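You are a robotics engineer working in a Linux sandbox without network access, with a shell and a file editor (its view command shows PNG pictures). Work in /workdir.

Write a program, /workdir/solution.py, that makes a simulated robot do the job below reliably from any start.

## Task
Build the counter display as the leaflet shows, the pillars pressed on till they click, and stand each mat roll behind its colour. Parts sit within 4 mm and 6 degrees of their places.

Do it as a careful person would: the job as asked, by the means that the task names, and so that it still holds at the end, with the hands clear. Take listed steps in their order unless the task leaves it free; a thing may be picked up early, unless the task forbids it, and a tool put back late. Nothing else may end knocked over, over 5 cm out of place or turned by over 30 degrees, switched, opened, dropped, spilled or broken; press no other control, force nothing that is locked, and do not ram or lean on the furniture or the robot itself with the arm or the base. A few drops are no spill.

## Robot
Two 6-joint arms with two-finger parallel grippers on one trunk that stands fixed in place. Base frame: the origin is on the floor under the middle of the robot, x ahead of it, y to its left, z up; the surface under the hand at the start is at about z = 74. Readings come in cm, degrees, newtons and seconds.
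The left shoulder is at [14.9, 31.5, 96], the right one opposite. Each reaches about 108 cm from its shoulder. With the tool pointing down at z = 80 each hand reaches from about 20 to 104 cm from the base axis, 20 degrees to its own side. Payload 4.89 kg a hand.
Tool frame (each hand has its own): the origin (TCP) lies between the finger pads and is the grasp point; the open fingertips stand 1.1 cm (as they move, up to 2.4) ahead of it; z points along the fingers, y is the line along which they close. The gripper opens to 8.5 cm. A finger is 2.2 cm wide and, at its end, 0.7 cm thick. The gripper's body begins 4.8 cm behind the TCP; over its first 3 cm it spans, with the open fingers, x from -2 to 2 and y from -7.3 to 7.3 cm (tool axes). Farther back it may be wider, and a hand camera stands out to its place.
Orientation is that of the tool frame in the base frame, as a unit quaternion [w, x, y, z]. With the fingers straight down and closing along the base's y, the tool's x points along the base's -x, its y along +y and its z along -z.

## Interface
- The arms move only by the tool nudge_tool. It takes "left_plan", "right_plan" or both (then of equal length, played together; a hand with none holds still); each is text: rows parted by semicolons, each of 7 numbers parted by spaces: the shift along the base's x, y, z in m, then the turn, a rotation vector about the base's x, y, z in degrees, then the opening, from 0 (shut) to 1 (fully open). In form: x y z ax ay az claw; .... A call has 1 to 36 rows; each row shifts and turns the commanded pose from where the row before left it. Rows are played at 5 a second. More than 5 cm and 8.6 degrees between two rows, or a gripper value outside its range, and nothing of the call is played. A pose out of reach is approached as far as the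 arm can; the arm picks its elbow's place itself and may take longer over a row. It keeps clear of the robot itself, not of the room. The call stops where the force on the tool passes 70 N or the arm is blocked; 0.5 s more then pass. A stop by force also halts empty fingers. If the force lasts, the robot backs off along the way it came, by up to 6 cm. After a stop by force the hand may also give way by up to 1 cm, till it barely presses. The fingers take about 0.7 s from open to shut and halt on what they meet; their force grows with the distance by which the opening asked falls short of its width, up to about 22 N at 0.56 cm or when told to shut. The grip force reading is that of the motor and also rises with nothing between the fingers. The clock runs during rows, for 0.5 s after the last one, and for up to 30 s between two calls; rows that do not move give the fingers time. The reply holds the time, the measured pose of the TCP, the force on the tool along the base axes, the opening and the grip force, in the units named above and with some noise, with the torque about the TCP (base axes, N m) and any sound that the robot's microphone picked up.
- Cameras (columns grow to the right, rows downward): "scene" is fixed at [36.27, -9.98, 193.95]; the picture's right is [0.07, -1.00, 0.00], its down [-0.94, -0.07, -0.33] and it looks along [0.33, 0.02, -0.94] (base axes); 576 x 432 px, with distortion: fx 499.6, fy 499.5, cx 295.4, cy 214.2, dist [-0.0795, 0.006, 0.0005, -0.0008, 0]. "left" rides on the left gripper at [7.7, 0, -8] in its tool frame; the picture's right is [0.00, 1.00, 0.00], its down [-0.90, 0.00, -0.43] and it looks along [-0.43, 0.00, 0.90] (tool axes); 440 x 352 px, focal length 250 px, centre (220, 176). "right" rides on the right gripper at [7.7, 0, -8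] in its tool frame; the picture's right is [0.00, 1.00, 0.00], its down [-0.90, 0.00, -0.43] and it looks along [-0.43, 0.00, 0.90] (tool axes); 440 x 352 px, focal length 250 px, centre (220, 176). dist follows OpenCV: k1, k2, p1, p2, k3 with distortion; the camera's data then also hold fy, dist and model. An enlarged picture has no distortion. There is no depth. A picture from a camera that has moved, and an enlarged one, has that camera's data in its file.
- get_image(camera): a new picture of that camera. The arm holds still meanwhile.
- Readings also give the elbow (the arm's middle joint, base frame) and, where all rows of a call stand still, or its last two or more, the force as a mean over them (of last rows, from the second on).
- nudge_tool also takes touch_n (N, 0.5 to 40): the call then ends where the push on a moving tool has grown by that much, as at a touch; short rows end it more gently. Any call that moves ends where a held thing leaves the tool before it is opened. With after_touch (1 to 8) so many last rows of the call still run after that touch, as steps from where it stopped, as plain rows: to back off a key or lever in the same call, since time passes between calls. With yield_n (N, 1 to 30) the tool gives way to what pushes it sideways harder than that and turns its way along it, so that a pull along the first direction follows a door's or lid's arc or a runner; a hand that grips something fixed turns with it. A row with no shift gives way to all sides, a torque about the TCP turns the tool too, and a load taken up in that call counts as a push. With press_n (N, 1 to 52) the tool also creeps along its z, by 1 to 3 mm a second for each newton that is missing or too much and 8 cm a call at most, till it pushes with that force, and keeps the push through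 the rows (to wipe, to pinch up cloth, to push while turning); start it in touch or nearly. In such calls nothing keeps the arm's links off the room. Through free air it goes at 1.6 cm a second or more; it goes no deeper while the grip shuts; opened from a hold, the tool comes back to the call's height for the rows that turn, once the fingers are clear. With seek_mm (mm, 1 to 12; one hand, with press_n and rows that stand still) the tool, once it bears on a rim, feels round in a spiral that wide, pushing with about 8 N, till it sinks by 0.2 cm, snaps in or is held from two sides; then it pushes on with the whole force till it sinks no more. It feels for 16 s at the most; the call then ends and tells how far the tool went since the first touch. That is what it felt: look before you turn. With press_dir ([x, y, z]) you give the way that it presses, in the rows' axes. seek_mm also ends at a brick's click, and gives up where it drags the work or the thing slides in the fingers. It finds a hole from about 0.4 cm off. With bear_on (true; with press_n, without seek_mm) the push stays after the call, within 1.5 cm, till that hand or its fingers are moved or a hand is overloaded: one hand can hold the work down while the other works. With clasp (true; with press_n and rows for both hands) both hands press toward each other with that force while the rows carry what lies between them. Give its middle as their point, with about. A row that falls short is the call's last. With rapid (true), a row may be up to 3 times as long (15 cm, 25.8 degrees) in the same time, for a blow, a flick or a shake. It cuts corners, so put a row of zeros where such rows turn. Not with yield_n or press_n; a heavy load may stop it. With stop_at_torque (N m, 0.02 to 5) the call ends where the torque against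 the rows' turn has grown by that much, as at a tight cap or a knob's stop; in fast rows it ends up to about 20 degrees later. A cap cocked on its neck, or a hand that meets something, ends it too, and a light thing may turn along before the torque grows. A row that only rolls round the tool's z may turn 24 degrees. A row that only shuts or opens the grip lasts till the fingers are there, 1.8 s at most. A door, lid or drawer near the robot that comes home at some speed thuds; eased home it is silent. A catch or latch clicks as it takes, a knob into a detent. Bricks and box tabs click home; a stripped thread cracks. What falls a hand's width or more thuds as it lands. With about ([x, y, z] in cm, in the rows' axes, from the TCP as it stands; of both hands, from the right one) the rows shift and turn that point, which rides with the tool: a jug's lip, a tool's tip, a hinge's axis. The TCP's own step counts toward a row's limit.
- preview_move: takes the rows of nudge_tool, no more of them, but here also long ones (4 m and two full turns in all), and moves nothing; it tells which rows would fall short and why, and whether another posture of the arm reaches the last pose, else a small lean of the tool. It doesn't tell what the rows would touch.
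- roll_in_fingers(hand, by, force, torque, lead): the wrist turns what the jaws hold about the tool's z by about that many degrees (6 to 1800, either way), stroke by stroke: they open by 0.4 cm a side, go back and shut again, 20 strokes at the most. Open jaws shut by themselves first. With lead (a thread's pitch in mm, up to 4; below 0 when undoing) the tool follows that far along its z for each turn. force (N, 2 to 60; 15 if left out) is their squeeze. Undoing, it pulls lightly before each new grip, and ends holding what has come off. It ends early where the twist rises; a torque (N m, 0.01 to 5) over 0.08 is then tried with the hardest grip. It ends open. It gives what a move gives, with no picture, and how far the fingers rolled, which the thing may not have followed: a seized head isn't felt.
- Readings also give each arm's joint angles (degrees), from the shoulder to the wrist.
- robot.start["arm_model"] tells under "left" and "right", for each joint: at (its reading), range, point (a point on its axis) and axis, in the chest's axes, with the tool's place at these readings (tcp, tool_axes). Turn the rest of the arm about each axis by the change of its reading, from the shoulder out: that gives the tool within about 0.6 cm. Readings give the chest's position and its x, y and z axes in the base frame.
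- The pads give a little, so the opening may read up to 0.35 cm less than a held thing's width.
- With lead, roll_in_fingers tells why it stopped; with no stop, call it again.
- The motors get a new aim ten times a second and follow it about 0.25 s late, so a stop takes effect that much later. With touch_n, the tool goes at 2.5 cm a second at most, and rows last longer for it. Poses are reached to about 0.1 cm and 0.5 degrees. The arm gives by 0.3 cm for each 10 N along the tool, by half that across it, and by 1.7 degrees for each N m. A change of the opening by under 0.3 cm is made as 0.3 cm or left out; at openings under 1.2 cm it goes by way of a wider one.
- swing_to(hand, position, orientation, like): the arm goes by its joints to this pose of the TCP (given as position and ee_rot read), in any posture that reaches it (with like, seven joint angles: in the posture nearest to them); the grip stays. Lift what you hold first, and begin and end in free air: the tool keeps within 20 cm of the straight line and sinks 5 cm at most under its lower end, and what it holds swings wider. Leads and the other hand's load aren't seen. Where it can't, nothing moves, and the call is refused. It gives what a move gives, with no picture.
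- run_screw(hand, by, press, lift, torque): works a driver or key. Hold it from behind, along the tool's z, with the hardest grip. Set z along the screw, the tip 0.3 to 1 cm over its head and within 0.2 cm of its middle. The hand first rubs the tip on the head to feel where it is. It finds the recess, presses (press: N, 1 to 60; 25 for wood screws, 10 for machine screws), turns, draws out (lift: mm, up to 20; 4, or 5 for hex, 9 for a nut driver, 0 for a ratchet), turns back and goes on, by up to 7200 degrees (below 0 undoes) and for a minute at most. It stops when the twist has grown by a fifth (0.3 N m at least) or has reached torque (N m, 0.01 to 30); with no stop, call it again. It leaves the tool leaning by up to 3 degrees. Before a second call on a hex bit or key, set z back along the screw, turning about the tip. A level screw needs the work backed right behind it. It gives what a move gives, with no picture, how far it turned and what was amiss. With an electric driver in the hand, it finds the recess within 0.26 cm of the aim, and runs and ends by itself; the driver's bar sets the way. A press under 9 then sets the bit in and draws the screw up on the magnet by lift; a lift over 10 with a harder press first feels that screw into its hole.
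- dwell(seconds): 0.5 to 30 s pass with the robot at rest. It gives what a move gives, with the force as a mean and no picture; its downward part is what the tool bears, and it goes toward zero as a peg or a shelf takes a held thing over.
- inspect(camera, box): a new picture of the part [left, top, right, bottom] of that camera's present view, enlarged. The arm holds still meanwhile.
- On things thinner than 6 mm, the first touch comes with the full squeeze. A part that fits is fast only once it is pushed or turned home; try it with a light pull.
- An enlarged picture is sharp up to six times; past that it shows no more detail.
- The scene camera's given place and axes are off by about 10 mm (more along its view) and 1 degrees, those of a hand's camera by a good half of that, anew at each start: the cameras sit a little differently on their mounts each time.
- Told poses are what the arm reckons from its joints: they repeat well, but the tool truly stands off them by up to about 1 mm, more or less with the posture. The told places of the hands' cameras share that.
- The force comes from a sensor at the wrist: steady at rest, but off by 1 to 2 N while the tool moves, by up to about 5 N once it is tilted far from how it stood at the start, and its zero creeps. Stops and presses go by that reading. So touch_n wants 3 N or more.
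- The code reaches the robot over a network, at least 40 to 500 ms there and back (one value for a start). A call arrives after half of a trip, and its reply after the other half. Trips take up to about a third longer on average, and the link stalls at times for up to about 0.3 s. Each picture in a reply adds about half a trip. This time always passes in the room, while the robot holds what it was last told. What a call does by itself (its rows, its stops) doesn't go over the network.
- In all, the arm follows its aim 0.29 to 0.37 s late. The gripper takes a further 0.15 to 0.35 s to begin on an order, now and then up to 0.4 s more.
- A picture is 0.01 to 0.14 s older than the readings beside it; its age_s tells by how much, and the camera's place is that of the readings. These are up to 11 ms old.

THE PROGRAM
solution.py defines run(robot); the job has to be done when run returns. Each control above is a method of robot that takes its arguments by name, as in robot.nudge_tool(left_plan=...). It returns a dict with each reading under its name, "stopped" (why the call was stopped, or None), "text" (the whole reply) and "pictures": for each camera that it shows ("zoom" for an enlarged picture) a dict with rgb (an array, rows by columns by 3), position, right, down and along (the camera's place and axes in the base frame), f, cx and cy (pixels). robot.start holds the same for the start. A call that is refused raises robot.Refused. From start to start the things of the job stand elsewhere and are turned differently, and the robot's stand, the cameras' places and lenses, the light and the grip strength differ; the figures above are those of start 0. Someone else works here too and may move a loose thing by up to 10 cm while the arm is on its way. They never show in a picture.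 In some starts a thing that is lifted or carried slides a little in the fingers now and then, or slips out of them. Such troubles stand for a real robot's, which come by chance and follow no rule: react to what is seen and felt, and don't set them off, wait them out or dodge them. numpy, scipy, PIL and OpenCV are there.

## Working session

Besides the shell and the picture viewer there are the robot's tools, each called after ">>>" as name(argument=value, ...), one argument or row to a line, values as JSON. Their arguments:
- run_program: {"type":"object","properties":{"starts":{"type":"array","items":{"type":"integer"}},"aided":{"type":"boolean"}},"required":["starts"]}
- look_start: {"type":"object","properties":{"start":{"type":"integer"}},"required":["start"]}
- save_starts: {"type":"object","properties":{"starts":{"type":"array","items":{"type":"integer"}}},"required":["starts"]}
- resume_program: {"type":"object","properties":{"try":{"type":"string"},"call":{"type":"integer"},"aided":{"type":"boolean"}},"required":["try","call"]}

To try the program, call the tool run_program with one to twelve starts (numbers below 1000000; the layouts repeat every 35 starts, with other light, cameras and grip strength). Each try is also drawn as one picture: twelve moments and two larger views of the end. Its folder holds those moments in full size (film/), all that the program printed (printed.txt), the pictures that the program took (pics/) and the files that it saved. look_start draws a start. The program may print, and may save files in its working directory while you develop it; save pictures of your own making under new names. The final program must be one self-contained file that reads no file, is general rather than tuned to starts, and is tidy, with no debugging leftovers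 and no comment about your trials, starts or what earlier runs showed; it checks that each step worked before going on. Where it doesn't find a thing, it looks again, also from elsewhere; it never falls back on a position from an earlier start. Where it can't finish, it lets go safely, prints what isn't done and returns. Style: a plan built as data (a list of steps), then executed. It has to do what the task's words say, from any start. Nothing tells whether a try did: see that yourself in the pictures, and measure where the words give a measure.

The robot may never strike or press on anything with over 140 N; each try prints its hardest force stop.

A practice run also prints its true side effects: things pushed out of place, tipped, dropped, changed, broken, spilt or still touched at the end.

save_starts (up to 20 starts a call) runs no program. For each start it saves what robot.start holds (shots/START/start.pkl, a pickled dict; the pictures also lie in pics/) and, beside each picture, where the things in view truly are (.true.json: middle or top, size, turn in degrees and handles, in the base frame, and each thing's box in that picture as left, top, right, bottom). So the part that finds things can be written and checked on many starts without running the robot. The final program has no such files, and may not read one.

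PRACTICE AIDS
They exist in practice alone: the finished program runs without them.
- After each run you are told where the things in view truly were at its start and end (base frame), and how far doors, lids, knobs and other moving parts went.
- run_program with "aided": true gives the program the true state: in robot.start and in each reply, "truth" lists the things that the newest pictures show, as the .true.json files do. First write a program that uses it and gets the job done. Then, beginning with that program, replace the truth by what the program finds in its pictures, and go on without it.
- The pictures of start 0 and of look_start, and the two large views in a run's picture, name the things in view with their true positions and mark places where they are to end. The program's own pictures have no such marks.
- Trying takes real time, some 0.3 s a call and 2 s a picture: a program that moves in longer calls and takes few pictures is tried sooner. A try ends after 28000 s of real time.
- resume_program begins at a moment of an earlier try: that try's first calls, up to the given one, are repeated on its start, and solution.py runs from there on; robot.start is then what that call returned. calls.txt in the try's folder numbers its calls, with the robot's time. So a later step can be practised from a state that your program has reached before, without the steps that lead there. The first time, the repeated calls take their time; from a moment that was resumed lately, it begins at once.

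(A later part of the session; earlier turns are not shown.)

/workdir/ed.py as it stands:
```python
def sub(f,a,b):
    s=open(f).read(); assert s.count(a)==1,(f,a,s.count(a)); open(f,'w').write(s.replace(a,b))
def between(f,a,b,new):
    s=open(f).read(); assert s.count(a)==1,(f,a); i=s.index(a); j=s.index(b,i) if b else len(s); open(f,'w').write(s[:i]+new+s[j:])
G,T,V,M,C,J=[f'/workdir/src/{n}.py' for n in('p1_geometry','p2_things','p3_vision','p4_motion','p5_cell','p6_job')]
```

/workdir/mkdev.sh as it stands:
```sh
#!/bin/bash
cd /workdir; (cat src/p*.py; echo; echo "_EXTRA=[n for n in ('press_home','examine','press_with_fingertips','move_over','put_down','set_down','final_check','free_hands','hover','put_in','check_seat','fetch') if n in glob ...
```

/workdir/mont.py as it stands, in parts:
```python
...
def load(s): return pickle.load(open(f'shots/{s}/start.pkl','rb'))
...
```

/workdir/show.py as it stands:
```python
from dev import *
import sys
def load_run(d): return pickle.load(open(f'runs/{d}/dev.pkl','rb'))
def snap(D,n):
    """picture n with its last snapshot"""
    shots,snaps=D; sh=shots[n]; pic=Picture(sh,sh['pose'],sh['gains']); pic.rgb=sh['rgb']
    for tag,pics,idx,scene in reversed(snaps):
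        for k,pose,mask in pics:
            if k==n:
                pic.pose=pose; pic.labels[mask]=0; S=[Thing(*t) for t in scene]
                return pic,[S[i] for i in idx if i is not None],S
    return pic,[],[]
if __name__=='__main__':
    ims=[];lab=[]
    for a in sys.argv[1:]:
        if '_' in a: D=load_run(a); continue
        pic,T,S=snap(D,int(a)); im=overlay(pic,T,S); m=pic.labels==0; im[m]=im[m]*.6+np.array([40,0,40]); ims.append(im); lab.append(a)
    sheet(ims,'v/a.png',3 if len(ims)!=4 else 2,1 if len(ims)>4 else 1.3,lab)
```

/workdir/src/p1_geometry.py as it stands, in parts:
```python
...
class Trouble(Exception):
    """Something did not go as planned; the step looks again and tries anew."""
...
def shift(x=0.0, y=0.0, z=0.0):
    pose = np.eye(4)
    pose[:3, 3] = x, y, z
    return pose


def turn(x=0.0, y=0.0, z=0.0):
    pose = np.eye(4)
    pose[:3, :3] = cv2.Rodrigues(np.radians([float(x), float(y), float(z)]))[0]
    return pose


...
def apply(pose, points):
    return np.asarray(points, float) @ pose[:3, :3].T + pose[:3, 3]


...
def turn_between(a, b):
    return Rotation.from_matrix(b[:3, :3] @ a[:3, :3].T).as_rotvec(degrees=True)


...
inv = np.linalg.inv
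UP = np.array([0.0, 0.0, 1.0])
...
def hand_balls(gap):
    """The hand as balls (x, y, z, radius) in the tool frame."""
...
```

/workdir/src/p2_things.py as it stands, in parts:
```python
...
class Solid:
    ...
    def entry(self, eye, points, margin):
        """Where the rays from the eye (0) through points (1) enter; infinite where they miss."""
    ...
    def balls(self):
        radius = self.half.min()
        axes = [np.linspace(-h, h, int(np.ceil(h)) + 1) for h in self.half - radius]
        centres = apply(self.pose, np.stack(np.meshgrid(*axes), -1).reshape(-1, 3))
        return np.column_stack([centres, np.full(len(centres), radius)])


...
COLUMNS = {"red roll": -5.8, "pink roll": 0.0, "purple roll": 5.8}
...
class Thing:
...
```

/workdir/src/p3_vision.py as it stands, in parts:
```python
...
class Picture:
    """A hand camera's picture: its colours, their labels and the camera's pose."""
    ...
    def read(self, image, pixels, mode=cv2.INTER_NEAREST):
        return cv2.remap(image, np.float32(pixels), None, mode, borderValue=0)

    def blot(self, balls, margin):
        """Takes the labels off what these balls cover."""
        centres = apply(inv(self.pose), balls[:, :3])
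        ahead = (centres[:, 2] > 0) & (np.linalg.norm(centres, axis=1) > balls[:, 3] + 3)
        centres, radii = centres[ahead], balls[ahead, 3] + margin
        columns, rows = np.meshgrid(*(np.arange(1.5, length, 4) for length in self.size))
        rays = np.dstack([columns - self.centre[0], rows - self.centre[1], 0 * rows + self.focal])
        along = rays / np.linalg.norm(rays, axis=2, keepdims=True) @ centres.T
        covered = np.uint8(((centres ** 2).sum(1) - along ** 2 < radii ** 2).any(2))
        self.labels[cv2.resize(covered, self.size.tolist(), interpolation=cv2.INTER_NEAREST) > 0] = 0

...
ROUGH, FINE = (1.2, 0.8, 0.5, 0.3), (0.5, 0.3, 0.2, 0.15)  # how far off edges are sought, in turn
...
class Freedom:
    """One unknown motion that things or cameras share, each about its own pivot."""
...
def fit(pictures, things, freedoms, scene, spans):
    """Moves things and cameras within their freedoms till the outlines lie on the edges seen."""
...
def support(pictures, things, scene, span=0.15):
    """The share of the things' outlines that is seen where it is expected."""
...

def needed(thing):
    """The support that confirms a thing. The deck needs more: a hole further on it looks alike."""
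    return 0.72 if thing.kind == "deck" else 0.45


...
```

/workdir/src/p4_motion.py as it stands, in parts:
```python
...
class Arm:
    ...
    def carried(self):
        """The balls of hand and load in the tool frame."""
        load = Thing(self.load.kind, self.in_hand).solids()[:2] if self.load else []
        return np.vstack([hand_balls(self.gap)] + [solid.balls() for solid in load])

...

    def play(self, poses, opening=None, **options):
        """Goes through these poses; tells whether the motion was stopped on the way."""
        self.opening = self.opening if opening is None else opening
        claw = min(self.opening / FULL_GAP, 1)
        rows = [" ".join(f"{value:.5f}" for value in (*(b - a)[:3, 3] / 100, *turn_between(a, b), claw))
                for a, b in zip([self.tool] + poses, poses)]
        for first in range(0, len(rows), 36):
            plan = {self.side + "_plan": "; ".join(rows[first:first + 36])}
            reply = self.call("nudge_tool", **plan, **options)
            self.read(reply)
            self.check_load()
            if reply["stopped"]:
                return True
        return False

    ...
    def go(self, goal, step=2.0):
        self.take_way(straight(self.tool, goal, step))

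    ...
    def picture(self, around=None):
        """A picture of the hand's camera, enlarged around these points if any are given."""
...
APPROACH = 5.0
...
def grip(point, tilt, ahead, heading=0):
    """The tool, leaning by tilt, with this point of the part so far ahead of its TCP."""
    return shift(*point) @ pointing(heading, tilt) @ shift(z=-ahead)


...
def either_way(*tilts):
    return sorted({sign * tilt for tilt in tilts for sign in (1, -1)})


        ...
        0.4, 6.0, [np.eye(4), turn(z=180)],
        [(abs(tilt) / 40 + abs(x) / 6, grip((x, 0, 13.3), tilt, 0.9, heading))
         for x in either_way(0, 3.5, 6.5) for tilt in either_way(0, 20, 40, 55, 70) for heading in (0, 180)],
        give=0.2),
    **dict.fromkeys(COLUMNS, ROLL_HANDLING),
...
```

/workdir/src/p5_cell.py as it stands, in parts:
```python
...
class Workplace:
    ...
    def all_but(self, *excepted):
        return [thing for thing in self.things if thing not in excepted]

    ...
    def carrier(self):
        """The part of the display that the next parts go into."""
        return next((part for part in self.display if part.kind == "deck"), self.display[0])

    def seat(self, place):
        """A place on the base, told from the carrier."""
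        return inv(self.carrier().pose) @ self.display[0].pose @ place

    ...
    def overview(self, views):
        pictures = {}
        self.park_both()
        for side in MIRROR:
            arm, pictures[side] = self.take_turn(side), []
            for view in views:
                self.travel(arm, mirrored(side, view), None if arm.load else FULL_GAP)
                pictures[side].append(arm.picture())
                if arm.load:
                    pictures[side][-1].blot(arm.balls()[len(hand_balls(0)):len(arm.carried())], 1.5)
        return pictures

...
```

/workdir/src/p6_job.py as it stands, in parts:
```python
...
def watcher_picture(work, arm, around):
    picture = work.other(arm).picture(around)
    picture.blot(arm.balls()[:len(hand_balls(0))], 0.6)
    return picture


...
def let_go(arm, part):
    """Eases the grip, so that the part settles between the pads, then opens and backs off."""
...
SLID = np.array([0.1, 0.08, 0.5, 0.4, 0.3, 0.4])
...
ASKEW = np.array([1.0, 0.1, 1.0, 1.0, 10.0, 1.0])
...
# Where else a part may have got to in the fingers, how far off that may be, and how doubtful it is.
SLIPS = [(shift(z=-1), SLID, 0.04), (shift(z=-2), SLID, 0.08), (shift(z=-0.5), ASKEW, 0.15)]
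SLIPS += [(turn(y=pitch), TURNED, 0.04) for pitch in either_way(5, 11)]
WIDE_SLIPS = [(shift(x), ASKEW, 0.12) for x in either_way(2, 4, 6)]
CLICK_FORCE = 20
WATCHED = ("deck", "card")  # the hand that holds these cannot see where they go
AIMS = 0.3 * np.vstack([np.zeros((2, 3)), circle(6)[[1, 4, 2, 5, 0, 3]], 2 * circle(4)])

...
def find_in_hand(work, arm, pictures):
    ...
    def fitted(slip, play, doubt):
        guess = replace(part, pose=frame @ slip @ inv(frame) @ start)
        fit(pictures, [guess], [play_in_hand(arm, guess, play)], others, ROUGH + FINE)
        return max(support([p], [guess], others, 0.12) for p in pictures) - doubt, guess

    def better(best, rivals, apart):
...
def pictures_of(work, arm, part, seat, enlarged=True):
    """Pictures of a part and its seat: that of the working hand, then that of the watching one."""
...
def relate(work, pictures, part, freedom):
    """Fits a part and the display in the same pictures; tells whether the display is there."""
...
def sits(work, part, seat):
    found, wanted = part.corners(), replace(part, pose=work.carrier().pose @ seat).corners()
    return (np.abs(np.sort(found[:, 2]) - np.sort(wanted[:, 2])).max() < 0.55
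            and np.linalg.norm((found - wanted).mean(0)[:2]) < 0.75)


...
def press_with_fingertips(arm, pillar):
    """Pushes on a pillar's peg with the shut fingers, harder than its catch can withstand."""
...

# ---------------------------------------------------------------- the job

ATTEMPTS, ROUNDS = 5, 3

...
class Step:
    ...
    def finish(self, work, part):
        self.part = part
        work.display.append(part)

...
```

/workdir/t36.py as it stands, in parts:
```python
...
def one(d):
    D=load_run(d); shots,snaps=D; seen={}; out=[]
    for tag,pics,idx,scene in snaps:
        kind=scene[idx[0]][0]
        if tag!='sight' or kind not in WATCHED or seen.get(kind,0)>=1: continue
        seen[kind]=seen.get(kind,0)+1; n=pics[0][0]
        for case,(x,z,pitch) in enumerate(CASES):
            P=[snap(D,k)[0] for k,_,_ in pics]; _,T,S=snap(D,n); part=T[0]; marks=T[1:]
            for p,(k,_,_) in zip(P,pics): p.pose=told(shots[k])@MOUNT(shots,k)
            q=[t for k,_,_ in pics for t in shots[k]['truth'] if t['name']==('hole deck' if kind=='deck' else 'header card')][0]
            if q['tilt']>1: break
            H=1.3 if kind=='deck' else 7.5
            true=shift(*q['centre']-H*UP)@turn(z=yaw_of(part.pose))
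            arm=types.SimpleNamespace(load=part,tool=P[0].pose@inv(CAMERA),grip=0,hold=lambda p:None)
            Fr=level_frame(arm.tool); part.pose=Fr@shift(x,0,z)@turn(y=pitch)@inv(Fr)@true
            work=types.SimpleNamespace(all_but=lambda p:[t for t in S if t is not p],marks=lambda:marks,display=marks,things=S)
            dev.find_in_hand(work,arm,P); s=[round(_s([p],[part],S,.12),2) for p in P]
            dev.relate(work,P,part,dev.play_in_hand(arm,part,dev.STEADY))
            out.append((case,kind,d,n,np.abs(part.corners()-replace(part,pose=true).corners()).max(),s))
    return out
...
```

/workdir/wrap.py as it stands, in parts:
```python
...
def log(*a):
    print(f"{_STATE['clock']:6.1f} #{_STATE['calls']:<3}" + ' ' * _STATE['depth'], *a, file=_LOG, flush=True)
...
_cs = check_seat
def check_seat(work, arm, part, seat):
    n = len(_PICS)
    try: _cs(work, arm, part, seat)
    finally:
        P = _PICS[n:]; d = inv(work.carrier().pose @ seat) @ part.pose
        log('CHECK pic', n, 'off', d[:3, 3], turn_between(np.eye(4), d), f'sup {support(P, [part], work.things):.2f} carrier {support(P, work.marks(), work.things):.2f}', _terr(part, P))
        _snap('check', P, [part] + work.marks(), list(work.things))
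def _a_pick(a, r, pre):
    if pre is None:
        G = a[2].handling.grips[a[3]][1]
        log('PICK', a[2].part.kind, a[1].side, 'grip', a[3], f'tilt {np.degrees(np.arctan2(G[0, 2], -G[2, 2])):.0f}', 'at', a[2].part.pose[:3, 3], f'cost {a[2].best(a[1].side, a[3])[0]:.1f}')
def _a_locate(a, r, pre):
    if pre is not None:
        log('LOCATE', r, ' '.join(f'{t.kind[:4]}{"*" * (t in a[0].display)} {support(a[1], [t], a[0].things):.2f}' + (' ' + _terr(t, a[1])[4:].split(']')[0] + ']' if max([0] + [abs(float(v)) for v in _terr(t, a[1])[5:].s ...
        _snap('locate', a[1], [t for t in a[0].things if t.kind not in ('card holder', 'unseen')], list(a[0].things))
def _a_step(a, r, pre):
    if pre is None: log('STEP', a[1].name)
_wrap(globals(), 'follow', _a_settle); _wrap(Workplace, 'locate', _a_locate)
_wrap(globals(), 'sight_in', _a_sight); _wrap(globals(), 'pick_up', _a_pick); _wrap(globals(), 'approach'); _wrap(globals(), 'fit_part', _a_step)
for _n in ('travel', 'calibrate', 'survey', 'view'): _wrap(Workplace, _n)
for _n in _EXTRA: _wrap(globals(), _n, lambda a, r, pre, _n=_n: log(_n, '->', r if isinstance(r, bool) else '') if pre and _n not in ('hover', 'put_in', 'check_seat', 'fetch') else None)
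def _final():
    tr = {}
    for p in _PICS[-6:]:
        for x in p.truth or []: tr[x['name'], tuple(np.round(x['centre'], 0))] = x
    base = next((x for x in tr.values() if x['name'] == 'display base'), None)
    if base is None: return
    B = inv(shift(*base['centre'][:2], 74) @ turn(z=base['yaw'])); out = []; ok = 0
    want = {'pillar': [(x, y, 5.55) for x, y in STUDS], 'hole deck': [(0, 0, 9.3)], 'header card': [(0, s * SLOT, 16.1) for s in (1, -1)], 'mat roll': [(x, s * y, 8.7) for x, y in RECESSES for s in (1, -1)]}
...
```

```bash
cd /workdir && cat > t40.py <<'E'
from show import *
import os
for d in sorted(glob.glob('runs/02[457]_*')+glob.glob('runs/031_*')):
    D=load_run(d[5:]); shots,snaps=D
    for tag,pics,idx,scene in snaps:
        if tag!='check' or scene[idx[0]][0]!='card': continue
        S=[Thing(*t) for t in scene]; card=S[idx[0]]; P=[]
        for k,pose,mask in pics:
            p=Picture(shots[k],pose,shots[k]['gains']); p.labels[mask]=0; P.append(p)
        tr=[x for k,_,_ in pics for x in shots[k]['truth'] or [] if x['name']=='header card']
        e=apply(inv(card.pose),tr[0]['centre'])-(0,0,7.5) if tr else None
        others=[t for t in S if t is not card]
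        sup=[support(P,[replace(card,pose=card.pose@turn(x=l))],others,0.25) for l in (-3,0,3)]
        l=(-3,0,3)[np.argmax(sup)]; seat=card.pose; card.pose=seat@turn(x=l)
        fit(P,[card],[Freedom([card],[0.3,0.3,0.5,2,2,2])],S,FINE)
        dd=inv(seat)@card.pose
        print(d[5:],np.round(sup,2),'fit',dd[:3,3],turn_between(np.eye(4),dd),'mid',apply(dd,[0,0,7.5])-(0,0,7.5),'true',e,tr[0]['tilt'] if tr else '', f'{support(P,[card],S):.2f}')
E
python3 t40.py
```

```text
024_start1 [0.26 0.57 0.9 ] fit [-0.11  0.56 -0.19] [2.92 0.45 0.6 ] mid [-0.04  0.18 -0.2 ] true [-0.22 -0.16  0.  ] 2 0.74
024_start18 [0.68 0.89 0.75] fit [-0.   -0.01 -0.  ] [-0.02  0.02 -0.04] mid [ 0.   -0.01 -0.  ] true [0.34 0.07 0.1 ] 0 0.88
024_start18 [0.34 0.79 0.85] fit [ 0.16  0.66 -0.28] [ 2.08 -0.48 -0.85] mid [ 0.1   0.39 -0.29] true [-0.03 -0.22  0.  ] 2 0.75
024_start3 [0.59 0.81 0.13] fit [ 0.   -0.08 -0.06] [-0.41  0.1   0.32] mid [ 0.02 -0.02 -0.06] true [0.18 0.04 0.  ] 0 0.72
024_start5 [0.43 0.92 0.64] fit [ 0.06 -0.34 -0.15] [-0.09 -0.26  0.3 ] mid [ 0.03 -0.33 -0.15] true [0.33 0.08 0.  ] 0 0.80
024_start9 [0.7  0.7  0.11] fit [ 0.13  0.17 -0.15] [-1.53 -0.02  0.18] mid [ 0.13  0.37 -0.15] true [-0.25  0.23  0.  ] 2 0.72
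025_start10 [0.3  0.81 0.4 ] fit [-0.02  0.18 -0.11] [0.54 0.1  0.21] mid [-0.01  0.11 -0.11] true [ 0.02 -0.17  0.  ] 0 0.84
025_start12 [0.36 0.92 0.41] fit [ 0.09  0.02 -0.14] [-0.53 -0.11  0.03] mid [ 0.08  0.09 -0.14] true [-0.03 -0.14  0.  ] 0 0.89
025_start13 [0.51 0.93 0.77] fit [-0.01 -0.   -0.09] [-0.51  0.01  0.1 ] mid [-0.    0.07 -0.09] true [-0.    0.01  0.  ] 0 0.95
025_start14 [0.3  0.81 0.27] fit [ 0.05 -0.18 -0.17] [ 0.04 -0.44  0.71] mid [-0.   -0.19 -0.17] true [ 0.02 -0.03  0.  ] 0 0.83
025_start4 [0.75 0.92 0.79] fit [-0.03 -0.02 -0.08] [-0.56  0.22  0.19] mid [-0.    0.06 -0.08] true [ 0.01 -0.02  0.  ] 0 0.91
025_start7 [0.32 0.82 0.32] fit [-0.02 -0.2  -0.14] [-0.23 -0.15  0.26] mid [-0.04 -0.17 -0.14] true [ 0.11 -0.03  0.  ] 0 0.84
027_start0 [0.4  0.89 0.77] fit [-0.1   0.02 -0.11] [-0.72  0.08  0.26] mid [-0.09  0.11 -0.11] true [-0.16 -0.01  0.  ] 0 0.84
027_start16 [0.4  0.9  0.39] fit [-0.12  0.25 -0.19] [-0.22  0.37  0.82] mid [-0.07  0.28 -0.19] true [-0.19  0.06  0.  ] 0 0.90
027_start17 [0.42 0.78 0.25] fit [-0.07 -0.22 -0.02] [-1.27  0.67 -0.84] mid [ 0.02 -0.06 -0.02] true [ 0.22 -0.08  0.  ] 0 0.81
027_start19 [0.53 0.92 0.52] fit [ 0.2   0.41 -0.2 ] [-0.02 -0.62 -0.77] mid [ 0.11  0.41 -0.2 ] true [-0.05  0.02  0.  ] 0 0.75
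027_start2 [0.72 0.9  0.6 ] fit [-0.02  0.07 -0.06] [ 0.84 -0.2   0.32] mid [-0.04 -0.04 -0.06] true [0.09 0.09 0.  ] 0 0.80
031_start11 [0.85 0.62 0.2 ] fit [-0.1   0.12 -0.13] [-2.72  0.39  0.69] mid [-0.05  0.48 -0.14] true [-0.05  0.4   0.  ] 3 0.83
031_start15 [0.35 0.85 0.38] fit [-0.06  0.14 -0.11] [0.21 0.38 0.62] mid [-0.01  0.11 -0.11] true [-0.03  0.02  0.  ] 0 0.92
031_start20 [0.1  0.74 0.36] fit [-0.07  0.7  -0.25] [ 1.95 -0.29 -0.52] mid [-0.11  0.45 -0.25] true [0.14 0.11 0.  ] 0 0.74
031_start21 [0.29 0.87 0.66] fit [-0.12  0.27 -0.06] [1.04 0.56 0.98] mid [-0.04  0.13 -0.07] true [-0.06 -0.07  0.  ] 0 0.79
031_start22 [0.3  0.72 0.05] fit [ 0.29 -0.22 -0.21] [ 0.29 -0.06  0.  ] mid [ 0.28 -0.26 -0.21] true [0.12 0.01 0.  ] 0 0.72
031_start23 [0.33 0.85 0.42] fit [-0.09  0.21 -0.17] [0.14 0.24 0.37] mid [-0.06  0.19 -0.17] true [-0.09 -0.02  0.  ] 0 0.86
031_start24 [0.86 0.82 0.04] fit [ 0.    0.36 -0.13] [-1.86 -0.23 -0.45] mid [-0.03  0.6  -0.14] true [0.11 0.42 0.  ] 3 0.83
031_start6 [0.41 0.89 0.33] fit [-0.31 -0.48 -0.25] [ 0.03  0.42 -0.48] mid [-0.26 -0.49 -0.25] true [ 0.06 -0.05  0.  ] 0 0.71
```

```bash
cd /workdir && sed -i 's/\[0.3,0.3,0.5,2,2,2\]/[0.2,0.02,0.05,2,0.3,0.1]/' t40.py && python3 t40.py | awk '{print}' | cut -c1-150
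```

```text
024_start1 [0.26 0.57 0.9 ] fit [-0.02  0.01  0.02] [ 1.82  0.19 -0.  ] mid [ 0.   -0.23  0.02] true [-0.22 -0.16  0.  ] 2 0.77
024_start18 [0.68 0.89 0.75] fit [-0. -0. -0.] [ 0.01  0.01 -0.  ] mid [-0. -0. -0.] true [0.34 0.07 0.1 ] 0 0.88
024_start18 [0.34 0.79 0.85] fit [-0.05  0.01 -0.02] [ 1.53 -0.24  0.01] mid [-0.08 -0.19 -0.03] true [-0.03 -0.22  0.  ] 2 0.80
024_start3 [0.59 0.81 0.13] fit [ 0.01  0.   -0.05] [-0.04  0.13  0.04] mid [ 0.02  0.01 -0.05] true [0.18 0.04 0.  ] 0 0.73
024_start5 [0.43 0.92 0.64] fit [ 0.05 -0.01 -0.04] [ 0.39 -0.2   0.02] mid [ 0.02 -0.06 -0.04] true [0.33 0.08 0.  ] 0 0.81
024_start9 [0.7  0.7  0.11] fit [ 0.    0.   -0.04] [-1.41 -0.02  0.08] mid [-0.    0.19 -0.04] true [-0.25  0.23  0.  ] 2 0.67
025_start10 [0.3  0.81 0.4 ] fit [-0.01  0.   -0.04] [ 0.11 -0.17 -0.  ] mid [-0.03 -0.01 -0.04] true [ 0.02 -0.17  0.  ] 0 0.83
025_start12 [0.36 0.92 0.41] fit [ 0.09  0.   -0.07] [-0.09 -0.07  0.02] mid [ 0.08  0.01 -0.07] true [-0.03 -0.14  0.  ] 0 0.90
025_start13 [0.51 0.93 0.77] fit [-0.01  0.   -0.08] [-0.44 -0.01  0.02] mid [-0.01  0.06 -0.08] true [-0.    0.01  0.  ] 0 0.94
025_start14 [0.3  0.81 0.27] fit [ 0.01 -0.01 -0.08] [ 0.22  0.05 -0.  ] mid [ 0.01 -0.03 -0.08] true [ 0.02 -0.03  0.  ] 0 0.81
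025_start4 [0.75 0.92 0.79] fit [-0.03  0.   -0.07] [-0.4   0.14  0.01] mid [-0.01  0.05 -0.07] true [ 0.01 -0.02  0.  ] 0 0.91
025_start7 [0.32 0.82 0.32] fit [ 0.02 -0.   -0.05] [0.   0.04 0.04] mid [ 0.03 -0.   -0.05] true [ 0.11 -0.03  0.  ] 0 0.83
027_start0 [0.4  0.89 0.77] fit [-0.09 -0.   -0.09] [-0.61 -0.01  0.01] mid [-0.09  0.08 -0.09] true [-0.16 -0.01  0.  ] 0 0.83
027_start16 [0.4  0.9  0.39] fit [-0.06  0.   -0.02] [-0.05 -0.01  0.03] mid [-0.06  0.01 -0.02] true [-0.19  0.06  0.  ] 0 0.87
027_start17 [0.42 0.78 0.25] fit [-0.03 -0.01  0.02] [-0.64  0.    0.01] mid [-0.03  0.08  0.02] true [ 0.22 -0.08  0.  ] 0 0.75
027_start19 [0.53 0.92 0.52] fit [-0.01 -0.   -0.05] [-0.64 -0.13  0.01] mid [-0.03  0.08 -0.05] true [-0.05  0.02  0.  ] 0 0.76
027_start2 [0.72 0.9  0.6 ] fit [-0.03  0.   -0.05] [ 0.5  -0.03  0.01] mid [-0.04 -0.06 -0.05] true [0.09 0.09 0.  ] 0 0.78
031_start11 [0.85 0.62 0.2 ] fit [-0.07 -0.   -0.07] [-2.97  0.03  0.02] mid [-0.07  0.38 -0.08] true [-0.05  0.4   0.  ] 3 0.81
031_start15 [0.35 0.85 0.38] fit [-0.03  0.   -0.06] [-0.13  0.1   0.03] mid [-0.02  0.02 -0.06] true [-0.03  0.02  0.  ] 0 0.87
031_start20 [0.1  0.74 0.36] fit [0.04 0.01 0.05] [ 1.15  0.1  -0.02] mid [ 0.05 -0.14  0.05] true [0.14 0.11 0.  ] 0 0.64
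031_start21 [0.29 0.87 0.66] fit [-0.02  0.01 -0.09] [-0.5   0.15  0.05] mid [-0.    0.07 -0.09] true [-0.06 -0.07  0.  ] 0 0.81
031_start22 [0.3  0.72 0.05] fit [ 0.05 -0.   -0.05] [ 0.   -0.06 -0.06] mid [ 0.04 -0.   -0.05] true [0.12 0.01 0.  ] 0 0.71
031_start23 [0.33 0.85 0.42] fit [-0.05  0.01 -0.03] [0.15 0.04 0.02] mid [-0.05 -0.01 -0.03] true [-0.09 -0.02  0.  ] 0 0.83
031_start24 [0.86 0.82 0.04] fit [0.04 0.01 0.01] [-2.3  -0.03 -0.02] mid [ 0.04  0.31 -0.  ] true [0.11 0.42 0.  ] 3 0.85
031_start6 [0.41 0.89 0.33] fit [-0.01 -0.   -0.03] [ 0.52  0.   -0.01] mid [-0.01 -0.07 -0.03] true [ 0.06 -0.05  0.  ] 0 0.72
```

```bash
cd /workdir && python3 - <<'E'
from ed import *
sub(J,'''    picture.blot(arm.balls()[:len(hand_balls(0))], 0.6)
''','''    picture.blot(np.delete(arm.balls(), arm.load_rows(), 0), 0.6)
''')
sub(C,'''                if arm.load:
                    pictures[side][-1].blot(arm.balls()[len(hand_balls(0)):len(arm.carried())], 1.5)
''','''                pictures[side][-1].blot(arm.balls()[arm.load_rows()], 1.5)
''')
sub(M,'''    def play(self, poses''','''    def load_rows(self):
        """Which of the balls belong to the load."""
        return slice(len(hand_balls(0)), len(self.carried()))

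    def play(self, poses''')
sub(M,'''        [(abs(tilt) / 40 + abs(x) / 6, grip((x, 0, 13.3), tilt, 0.9, heading))
         for x in either_way(0, 3.5, 6.5) for tilt in either_way(0, 20, 40, 55, 70) for heading in (0, 180)],
''','''        [(abs(tilt) / 40 + abs(x) / 6, grip((x, 0, 13.3), tilt, 0.9))
         for x in either_way(0, 3.5, 6.5) for tilt in either_way(0, 20, 40, 55, 70)],
''')
between(J,'def check_seat(','''

# ---------------------------------------------------------------- the job''','''def check_seat(work, arm, part, seat):
    """Looks at the part just let go of, which has to sit in its seat; returns how it leans."""
    pictures, others = pictures_of(work, arm, part, seat), work.all_but(part)
    play = [0.3, 0.3, 0.5, 2, 2, 2 * (part.kind == "deck")]
    if part.kind == "card":
        play = [0.2, 0.02, 0.1, 2, 0.3, 0.1]
        guesses = [Thing("card", part.pose @ turn(x=lean)) for lean in either_way(0, SLOT_PLAY)]
        part.pose = max(guesses, key=lambda guess: support(pictures, [guess], others, 0.25)).pose
    if not relate(work, pictures, part, Freedom([part], play)):
        raise Trouble("the display is not where it was")
    if max(support([picture], [part], work.things) for picture in pictures) < 0.35:
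        raise Trouble(f"the {part.kind} is not in its seat")
    if not sits(work, part, seat):
        raise Trouble(f"the {part.kind} does not sit right")
    lean, part.pose = part.pose[:3, 2] - UP, work.carrier().pose @ seat
    return lean


def set_upright(work, arm, card, seat, lean):
    """A card that leans in the play of its slot is brought upright between the pads."""
    around_card = arm.tool @ shift(z=APPROACH)
    for _ in range(3):
        if np.degrees(np.linalg.norm(lean)) < 1:
            break
        arm.go(shift(*-0.15 * lean / np.linalg.norm(lean)) @ around_card, 1.0)
        let_go(arm, card)
        lean = check_seat(work, arm, card, seat)
''')
sub(J,'CLICK_FORCE = 20\n','CLICK_FORCE = 20\nSLOT_PLAY = 3  # by so many degrees the card may lean in its slot\n')
sub(J,'''    check_seat(work, arm, part, seat)
    if step.kind == "pillar":
        press_with_fingertips(arm, part)
        check_seat(work, arm, part, seat)
    step.finish(work, part)
''','''    lean = check_seat(work, arm, part, seat)
    if step.kind == "pillar":
        press_with_fingertips(arm, part)
        check_seat(work, arm, part, seat)
    if step.kind == "card":
        set_upright(work, arm, part, seat, lean)
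    step.finish(work, part)
''')
sub('wrap.py','''    try: _cs(work, arm, part, seat)
''','''    lean = None
    try: lean = _cs(work, arm, part, seat); return lean
''')
sub('wrap.py',"log('CHECK pic', n, 'off', d[:3, 3], turn_between(np.eye(4), d),","log('CHECK pic', n, *(('off', d[:3, 3], turn_between(np.eye(4), d)) if lean is None else ('lean', np.degrees(lean[:2]))),")
E
./mkdev.sh; grep -n -A40 "STEP the deck" runs/031_start20/log.txt | cut -c1-250 | head -75
```

```text
51: 346.6 #124 STEP the deck on the pillars
52- 357.3 #126   PICK deck right grip 25 tilt -30 at [86.56 -20.89 74] cost 0.3
53- 357.3 #127    settle deck True pic 35 moved [.09 -.13 0] sup 0.87 err [.04 -.02 0] yaw 0.3 tilt 0.0/0
54- 362.0 #129    . r 5 None   p [92.45, -21.07, 77.47] F [-1.1, -0.6, 0.5] gap 3.74
55- 369.7 #133     . r None stopped in row 9 (right hand): the held thing left the tool; the commanded pose is now the measured one heard thud p [91.43, -8.16, 89.41] F [-0.5, -0.8, -0.1] gap 0.0
56- 369.7 #133     !! travel Trouble the deck has slipped out of the fingers
57- 369.7 #133 free_hands -> 
58- 410.8 #147  LOCATE True base* 0.93 pill* 0.88 pill* 0.80 pill* 0.79 pill* 0.90 leaf 0.77 card 0.79 red  0.69 pink 0.76 purp 0.60 red  0.69 pink 0.75 purp 0.74 roll 0.91 deck 0.98
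59: 410.8 #147 STEP the deck on the pillars
60- 430.6 #149   PICK deck right grip 16 tilt -30 at [86.38 -15.36 74] cost 0.2
61- 430.6 #150    settle deck True pic 42 moved [.12 -.18 0] sup 0.96 err [.10 -.04 0] yaw 0.2 tilt 0.0/0
62- 435.3 #152    . r 5 None   p [92.23, -16.07, 77.43] F [-0.8, -0.2, 0.5] gap 3.57
63- 447.9 #159   sight True pic 43 inhand [.03 .02 .52] [-.18 -6.45 -.02] sup 0.85 carrier [.03 -.02] -0.17 sup 0.83 err [.03 0 -.07] yaw 0.2 tilt 6.5/6 | err [-.04 .04 0] yaw -0.3
64- 452.0 #162   sight True pic 45 inhand [-.01 0 .04] [0 .03 -.08] sup 0.93 carrier [0 .01] -0.03 sup 0.67 err [.08 .07 -.04] yaw -0.2 tilt 0.2/0 | err [-.04 .05 0] yaw -0.3
65- 457.7 #164   . r 6    p [86.08, 7.89, 85.82] F [-0.6, -1.0, 1.1] gap 1.47
66- 457.7 #166   sight True pic 47 inhand [.03 0 -.05] [.09 -.32 -.14] sup 0.95 carrier [.04 -.03] 0.08 sup 0.59 err [.01 .06 .03] yaw -0.3 tilt 0.1/0 | err [0 .02 0] yaw -0.2
67- 465.2 #171   CHECK pic 49 off [0 0 0] [0 0 0] sup 0.92 carrier 0.60 err [-.02 .04 0] yaw -0.3 tilt 0.0/0
68- 465.2 #171 STEP the back purple roll
69- 479.7 #173   PICK purple roll left grip 4 tilt 20 at [78.37 45.97 74.60] cost 0.4
70- 479.7 #174    settle purple roll True pic 51 moved [.03 -.13 0] sup 0.60 err [0 -.05 0] tilt 0.0/0
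71- 484.3 #176    . l 5 None   p [78.59, 46.02, 88.42] F [-0.7, 0.6, 1.5] gap 4.72
72- 496.5 #181   sight True pic 52 inhand [.01 .02 .12] [.15 .07 -.06] sup 0.55 carrier [-.05 .02] -0.12 sup 0.94 err [.05 .02 -.10] tilt 0.4/0 | err [-.07 .06 0] yaw -0.4
73- 499.4 #183   sight True pic 53 inhand [-.48 .14 1.52] [.35 1.72 -.33] sup 0.64 carrier [.03 .02] 0.01 sup 0.97 err [.90 -.15 -1.40] tilt 1.9/0 | err [-.04 .08 0] yaw -0.4
74- 502.0 #185   sight True pic 54 inhand [.03 -.10 .02] [-.09 -.14 .17] sup 0.63 carrier [-.01 -.06] -0.11 sup 0.97 err [.92 -.24 -1.42] tilt 0.4/2 | err [-.05 .02 0] yaw -0.5
75- 506.7 #187   . l 6    p [79.66, 5.26, 96.43] F [0.8, -1.2, -0.3] gap 2.69
76- 508.4 #189   sight True pic 55 inhand [.04 .04 -.11] [-.02 .24 -.02] sup 0.61 carrier [-.03 .04] 0.06 sup 0.97 err [.83 -.15 -1.31] tilt 0.4/1 | err [-.08 .06 0] yaw -0.4
77- 510.8 #191   sight True pic 56 inhand [.01 -.05 0] [-.09 -.06 .08] sup 0.63 carrier [.06 -.01] -0.05 sup 0.97 err [.82 -.22 -1.32] tilt 0.3/1 | err [-.02 .05 0] yaw -0.5
78- 513.2 #193   sight True pic 57 inhand [-.02 .03 -.02] [.05 .04 -.04] sup 0.63 carrier [-.04 0] 0.03 sup 0.97 err [.83 -.14 -1.24] tilt 0.3/1 | err [-.06 .05 0] yaw -0.4
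79- 517.9 #195   . l 6    p [79.67, 5.3, 96.45] F [0.7, -0.8, -0.2] gap 2.69
80- 519.5 #197   sight True pic 58 inhand [.07 .02 -.12] [-.02 .24 -.01] sup 0.67 carrier [.02 .02] 0.02 sup 0.98 err [.70 -.11 -1.16] tilt 0.5/1 | err [-.04 .07 0] yaw -0.4
81- 521.9 #199   sight True pic 59 inhand [0 -.05 -.03] [-.19 -.03 .13] sup 0.68 carrier [-.02 -.03] -0.03 sup 0.98 err [.69 -.16 -1.18] tilt 0.7/1 | err [-.06 .05 0] yaw -0.4
82- 527.7 #202   . l 6    p [80.02, 5.55, 96.43] F [0.7, -1.3, 0.0] gap 2.69
83- 529.4 #204   sight True pic 60 inhand [.03 .03 -.10] [.05 .29 -.05] sup 0.65 carrier [.01 .01] 0.02 sup 0.97 err [.62 -.11 -1.14] tilt 0.4/0 | err [-.05 .05 0] yaw -0.4
84- 531.9 #206   sight True pic 61 inhand [0 0 .02] [.03 .06 -.01] sup 0.65 carrier [-.01 .02] -0.02 sup 0.98 err [.70 -.14 -1.08] tilt 0.3/1 | err [-.06 .07 0] yaw -0.4
85- 537.6 #209   . l 6    p [79.7, 5.11, 96.41] F [1.3, -1.5, 0.3] gap 2.69
86- 539.3 #211   sight True pic 62 inhand [.04 .01 -.09] [.07 .26 -.03] sup 0.66 carrier [0 0] 0.06 sup 0.97 err [.60 -.11 -1.02] tilt 0.6/0 | err [-.06 .07 0] yaw -0.4
87- 541.7 #213   sight True pic 63 inhand [0 -.02 -.02] [-.10 .03 .05] sup 0.67 carrier [.01 0] -0.05 sup 0.97 err [.59 -.12 -1.03] tilt 0.1/1 | err [-.05 .07 0] yaw -0.4
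88- 547.5 #216   . l 6    p [79.88, 5.51, 96.41] F [1.3, -1.0, -0.4] gap 2.69
89- 549.1 #218   sight True pic 64 inhand [.04 -.01 -.06] [-.02 .15 .02] sup 0.67 carrier [-.01 -.02] 0.02 sup 0.97 err [.53 -.16 -.95] tilt 0.1/0 | err [-.06 .05 0] yaw -0.4
90- 551.6 #220   sight True pic 65 inhand [.01 0 -.03] [-.03 -.01 .02] sup 0.64 carrier [.01 .03] -0.00 sup 0.96 err [.52 -.11 -1] tilt 0.2/0 | err [-.05 .08 0] yaw -0.4
91- 557.4 #223   . l 6    p [80.07, 4.93, 96.37] F [1.2, -1.4, -0.9] gap 2.69
92- 559.1 #225   sight True pic 66 inhand [.02 -.01 -.06] [.01 .21 0] sup 0.67 carrier [.02 .01] 0.02 sup 0.97 err [.49 -.05 -.93] tilt 0.6/1 | err [-.03 .09 0] yaw -0.4
93- 561.5 #227   sight True pic 67 inhand [0 .01 -.01] [.03 0 -.02] sup 0.62 carrier [-.02 -.02] -0.03 sup 0.97 err [.52 -.06 -.97] tilt 0.3/0 | err [-.05 .07 0] yaw -0.4
94- 569.9 #230   . l 6 None   p [80.33, 5.19, 89.06] F [3.1, -2.3, -1.0] gap 2.69
95- 575.1 #234   CHECK pic 68 off [0 0 0] [0 0 0] sup 0.82 carrier 0.98 err [.03 -.02 0] tilt 0.0/0
96- 575.1 #234 STEP the back pink roll
97- 580.1 #235   PICK pink roll left grip 4 tilt 20 at [72.77 44.48 74.60] cost 0.1
98- 580.1 #236    settle pink roll True pic 69 moved [.08 -.09 0] sup 0.78 err [.06 -.01 0] tilt 0.0/0
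99- 584.6 #238    . l 5 None   p [72.64, 44.55, 88.38] F [-0.2, -0.9, -0.7] gap 4.76
```

```bash
cd /workdir && cat z.py; python3 z.py 031_start20 52 53
```

```text
from show import *
ims=[]
for a in sys.argv[1:]:
    if '_' in a: D=load_run(a); continue
    pic,T,S=snap(D,int(a)); ims.append(overlay(pic,T,S,scale=2))
sheet(ims,'v/a.png',2,1)
```

View /workdir/v/a.png

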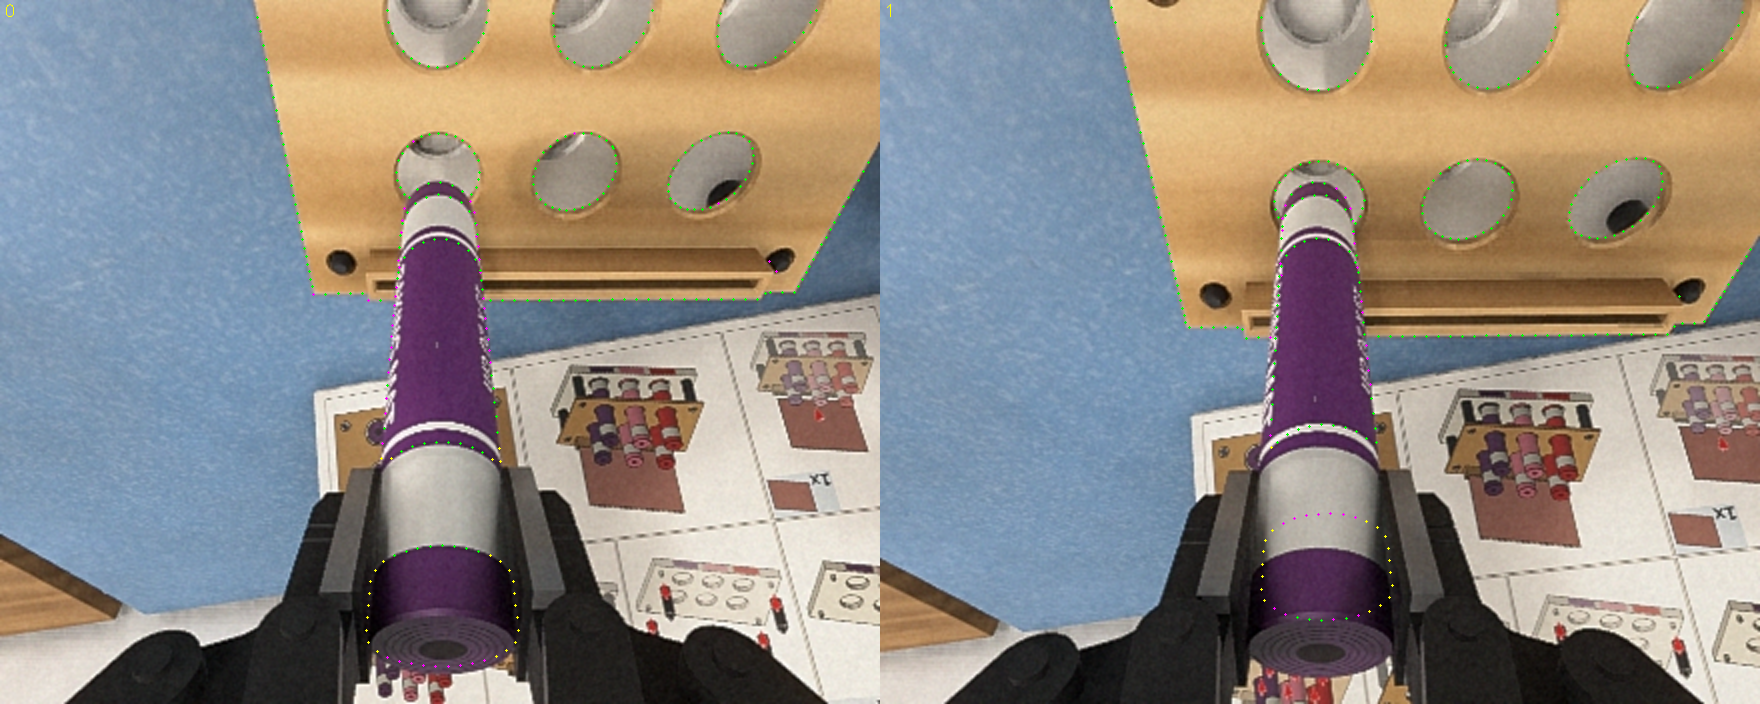

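```bash
cd /workdir && cat t35.py; ls runs | tr '\n' ' '
```

```text
# roll in-hand error when fitted from the true pose plus a simulated slide
from show import *
import dev, types, os
from multiprocessing import Pool
dev.between_pads=lambda tool,pose,hold: pose
exec(os.environ.get('X',''))
KIND=os.environ.get('KIND','roll'); H=7.5 if KIND=='roll' else 3.55
CASES=[(0,0),(.5,0),(1.3,0),(0,2),(0,-2),(.4,4),(.4,-4),(0,8)]
def one(d):
    D=load_run(d); shots,snaps=D; seen=set(); out=[]
    for tag,pics,idx,scene in snaps:
        if tag!='sight' or KIND not in scene[idx[0]][0] or (idx[0],len(idx)) in seen: continue
        seen.add((idx[0],len(idx))); n=pics[0][0]
        for case,(slide,pitch) in enumerate(CASES):
            pic,T,S=snap(D,n); part=T[0]; marks=T[1:]; base=marks[0]
            pic.pose=pic.pose
            c=apply(part.pose,[0,0,H])
            q=min(shots[n]['truth'],key=lambda x:np.linalg.norm(c-x['centre']))
            b=[x for x in shots[n]['truth'] if x['name']==('hole deck' if KIND=='roll' else 'display base')]
            if (d,n)==('025_start7',66) or q['tilt']>0 or not b or b[0]['tilt']>0 or part.pose[2,2]<0: break
            b=b[0]; mid=[0,0,1.3 if KIND=='roll' else 1.5]
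            true=part.pose.copy(); ax=true[:3,2]; true=turn(*np.degrees(np.cross(ax,UP)))@true
            true[:3,3]=np.array(q['centre'])-H*UP
            if np.linalg.norm(apply(base.pose,mid)-b['centre'])>1: break
            part.pose=true@shift(*np.random.default_rng(n).normal(0,(.07,.07,.02))+slide*UP)
            arm=types.SimpleNamespace(load=part,tool=pic.pose@inv(CAMERA),grip=0,hold=lambda p:None)
            Fr=level_frame(arm.tool); part.pose=Fr@turn(y=pitch)@inv(Fr)@part.pose
            work=types.SimpleNamespace(all_but=lambda p:[t for t in S if t is not p],marks=lambda:marks,display=marks,things=S)
            dev.find_in_hand(work,arm,[pic])
            dev.relate(work,[pic],part,dev.play_in_hand(arm,part,dev.STEADY))
            eb=apply(base.pose,mid)-b['centre']; F=level_frame(arm.tool)[:3,:3]
            e=[(apply(part.pose,h*UP)-apply(true,h*UP)-eb)@F for h in (0,7)]
            out.append((case,n,e[0][0],e[1][0],e[0][2],(turn_between(true,part.pose)@F)[1]))
    return out
if __name__=='__main__':
    ds=[d.split('/')[1] for r in sys.argv[1].split(',') for d in sorted(glob.glob(f'runs/{r}_*'))]
    v=np.array([x for r in Pool(2).map(one,ds) for x in r])
    for s in range(len(CASES)):
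        w=v[v[:,0]==s,2:]; print(' ',CASES[s],'p50',np.median(abs(w),0),'p90',np.percentile(abs(w),90,0),'max',np.abs(w).max(0))
002_start14 004_start0 005_start0 006_start21 007_start8 008_start1 008_start10 008_start11 008_start14 008_start17 008_start18 008_start2 008_start22 008_start3 008_start5 008_start6 008_start9 009_start6 010_start0 010_start6 011_start0 012_start0 013_start0 013_start6 014_start0 014_start6 015_start0 015_start6 016_start0 016_start6 017_start0 017_start6 018_start1 018_start2 018_start3 018_start9 019_start1 019_start18 019_start2 019_start3 019_start5 019_start9 020_start5 021_start5 022_start5 023_start5 024_start1 024_start18 024_start3 024_start4 024_start5 024_start9 025_start10 025_start11 025_start12 025_start13 025_start14 025_start4 025_start7 025_start8 026_start11 027_start0 027_start11 027_start15 027_start16 027_start17 027_start19 027_start2 027_start6 028_start11 029_start15 030_start6 031_start11 031_start15 031_start20 031_start21 031_start22 031_start23 031_start24 031_start6 
```

```bash
cd /workdir && python3 - <<'E'
from ed import *
sub(V,'''def needed(thing):''','''def likeness(picture, thing):
    """The share of a thing's area in a picture that has the colours which the thing has there."""
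    solids, eye = thing.solids(), picture.pose[:3, 3]
    points = eye + picture.rays(4).reshape(-1, 3) @ picture.pose[:3, :3].T
    entries = np.array([solid.entry(eye, points, 0.02 * bool(solid.colours)) for solid in solids])
    colours = np.array([solid.colours for solid in solids])[entries.argmin(0)] * np.isfinite(entries.min(0))
    labels = picture.labels[2::4, 2::4].ravel()
    return np.count_nonzero(labels & colours) / (np.count_nonzero(labels * colours) + 1)


def needed(thing):''')
sub(V,'''        columns, rows = np.meshgrid(*(np.arange(1.5, length, 4) for length in self.size))
        rays = np.dstack([columns - self.centre[0], rows - self.centre[1], 0 * rows + self.focal])
        along = rays / np.linalg.norm(rays, axis=2, keepdims=True) @ centres.T
''','''        along = self.rays(4) @ centres.T
''')
sub(V,'''    def blot(self''','''    def rays(self, step):
        """The directions, in the camera's frame, through the middles of squares so many pixels wide."""
        columns, rows = np.meshgrid(*(np.arange((step - 1) / 2, length, step) for length in self.size))
        rays = np.dstack([columns - self.centre[0], rows - self.centre[1], 0 * rows + self.focal])
        return rays / np.linalg.norm(rays, axis=2, keepdims=True)

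    def blot(self''')
E
cat > t41.py <<'E'
from show import *
D=load_run('031_start20')
print({D[0][n]['rgb'].shape for n in range(len(D[0]))})
for n in range(52,68):
    pic,T,S=snap(D,n); t=time.time(); print(n,likeness(pic,T[0]),support([pic],[T[0]],S,.12),time.time()-t)
for n in range(69,84):
    pic,T,S=snap(D,n)
    if T: print(n,T[0].kind,likeness(pic,T[0]),support([pic],[T[0]],S,.12))
E
python3 t41.py
```

```text
{(352, 440, 3)}
52 0.8984238178633975 0.5252525252525253 0.016528606414794922
53 0.7551440329218106 0.625 0.015758514404296875
54 0.7688172043010753 0.6 0.01641368865966797
55 0.7837370242214533 0.5904761904761905 0.016364574432373047
56 0.7810858143607706 0.6153846153846154 0.016914844512939453
57 0.784965034965035 0.6116504854368932 0.016379594802856445
58 0.7796901893287436 0.6346153846153846 0.016100406646728516
59 0.7965217391304348 0.660377358490566 0.016336679458618164
60 0.7864406779661017 0.6226415094339622 0.01626896858215332
61 0.7819420783645656 0.6320754716981132 0.01608896255493164
62 0.7824620573355818 0.5943396226415094 0.016428470611572266
63 0.7738095238095238 0.6095238095238096 0.016367197036743164
64 0.775 0.6261682242990654 0.01691603660583496
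65 0.768595041322314 0.5377358490566038 0.016679048538208008
66 0.7928221859706363 0.6037735849056604 0.016602754592895508
67 0.78125 0.5607476635514018 0.01648235321044922
69 pink roll 0.8704545454545455 0.7674418604651163
70 pink roll 0.9222797927461139 0.7857142857142857
71 pink roll 0.9179755671902269 0.8061224489795918
72 pink roll 0.667192429022082 0.8351648351648352
73 red roll 0.7889039242219216 0.7923076923076923
74 red roll 0.8630849220103987 0.7216494845360825
75 red roll 0.6528662420382165 0.7912087912087912
76 purple roll 0.7332457293035479 0.8549618320610687
77 purple roll 0.8441330998248686 0.7244897959183674
78 purple roll 0.6557120500782473 0.8333333333333334
79 pink roll 0.8648648648648649 0.7692307692307693
80 pink roll 0.9365351629502573 0.78
81 pink roll 0.7032967032967034 0.8681318681318682
82 red roll 0.7904509283819628 0.7938931297709924
83 red roll 0.8703071672354948 0.73
```

```bash
cd /workdir && python3 - <<'E'
from ed import *
sub(J,'''        return max(support([p], [guess], others, 0.12) for p in pictures) - doubt, guess
''','''        if part.kind in COLUMNS:  # its bands tell best how far a roll has slid
            doubt += LIKE * (0.9 - likeness(pictures[0], guess))
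        return max(support([p], [guess], others, 0.12) for p in pictures) - doubt, guess
''')
sub(J,'CLICK_FORCE = 20\n','CLICK_FORCE = 20\nLIKE = 1.0\n')
s=open('t35.py').read()
s=s.replace("CASES=[(0,0),(.5,0),(1.3,0),(0,2),(0,-2),(.4,4),(.4,-4),(0,8)]","CASES=[(0,0),(1.3,0),(-1.3,0),(.4,4)]")
s=s.replace(" or (idx[0],len(idx)) in seen: continue",": continue")
s=s.replace("'max',np.abs(w).max(0))","'max',np.abs(w).max(0),'gross',((abs(w[:,0])>.3)|(abs(w[:,2])>.5)).sum(),'of',len(w))")
open('t42.py','w').write(s)
E
for L in 0 1.5; do echo L $L; X="dev.LIKE=$L" timeout 280 python3 t42.py 031; done
```

```text
L 0
  (0, 0) p50 [0.05 0.04 0.08 0.11] p90 [0.15 0.14 0.14 0.36] max [0.73 0.92 1.38 1.54] gross 1 of 61
  (1.3, 0) p50 [0.05 0.04 0.08 0.12] p90 [0.15 0.14 0.14 0.34] max [0.18 0.2  0.19 0.72] gross 0 of 61
  (-1.3, 0) p50 [0.07 0.07 0.11 0.19] p90 [0.53 0.44 0.82 0.84] max [0.73 0.91 1.41 1.97] gross 20 of 61
  (0.4, 4) p50 [0.05 0.05 0.08 0.18] p90 [0.15 0.16 0.14 0.55] max [0.18 0.23 0.23 0.88] gross 0 of 61
L 1.5
  (0, 0) p50 [0.05 0.04 0.08 0.11] p90 [0.15 0.14 0.14 0.34] max [0.19 0.21 0.19 0.69] gross 0 of 61
  (1.3, 0) p50 [0.05 0.04 0.08 0.12] p90 [0.15 0.14 0.14 0.34] max [0.18 0.2  0.19 0.72] gross 0 of 61
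  (-1.3, 0) p50 [0.07 0.07 0.11 0.16] p90 [0.53 0.45 0.83 0.73] max [0.66 0.87 1.41 1.97] gross 20 of 61
  (0.4, 4) p50 [0.05 0.05 0.08 0.18] p90 [0.15 0.16 0.14 0.55] max [0.18 0.23 0.23 0.88] gross 0 of 61
```

```bash
cd /workdir && python3 - <<'E'
from ed import *
sub(J,'''SLIPS = [(shift(z=-1), SLID, 0.04), (shift(z=-2), SLID, 0.08), (shift(z=-0.5), ASKEW, 0.15)]
''','''SLIPS = [(shift(z=z), SLID, 0.04 * abs(z)) for z in (1, -1, -2)] + [(shift(z=-0.5), ASKEW, 0.15)]
''')
sub(J,'LIKE = 1.0\n','')
sub(J,'LIKE *','1.5 *')
E
timeout 280 python3 t42.py 031,027; KIND=pillar timeout 280 python3 t42.py 031
```

```text
  (0, 0) p50 [0.06 0.05 0.08 0.12] p90 [0.15 0.14 0.14 0.37] max [0.19 0.21 0.19 0.69] gross 0 of 92
  (1.3, 0) p50 [0.05 0.05 0.08 0.14] p90 [0.15 0.14 0.14 0.4 ] max [0.18 0.2  0.19 0.72] gross 0 of 92
  (-1.3, 0) p50 [0.06 0.06 0.08 0.12] p90 [0.16 0.16 0.15 0.37] max [0.66 0.87 1.41 1.97] gross 3 of 92
  (0.4, 4) p50 [0.06 0.05 0.08 0.22] p90 [0.15 0.16 0.14 0.56] max [0.18 0.23 0.23 0.9 ] gross 0 of 92
  (0, 0) p50 [0.08 0.07 0.05 0.07] p90 [0.14 0.12 0.12 0.15] max [0.15 0.14 0.21 0.18] gross 0 of 35
  (1.3, 0) p50 [0.08 0.07 0.05 0.07] p90 [0.13 0.12 0.12 0.15] max [0.15 0.15 0.2  0.21] gross 0 of 35
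  (-1.3, 0) p50 [0.08 0.07 0.05 0.07] p90 [0.14 0.13 0.12 0.18] max [0.16 0.15 0.21 0.91] gross 0 of 35
  (0.4, 4) p50 [0.12 0.28 0.07 3.52] p90 [0.27 0.6  0.23 3.82] max [0.45 0.63 0.41 3.96] gross 3 of 35
```

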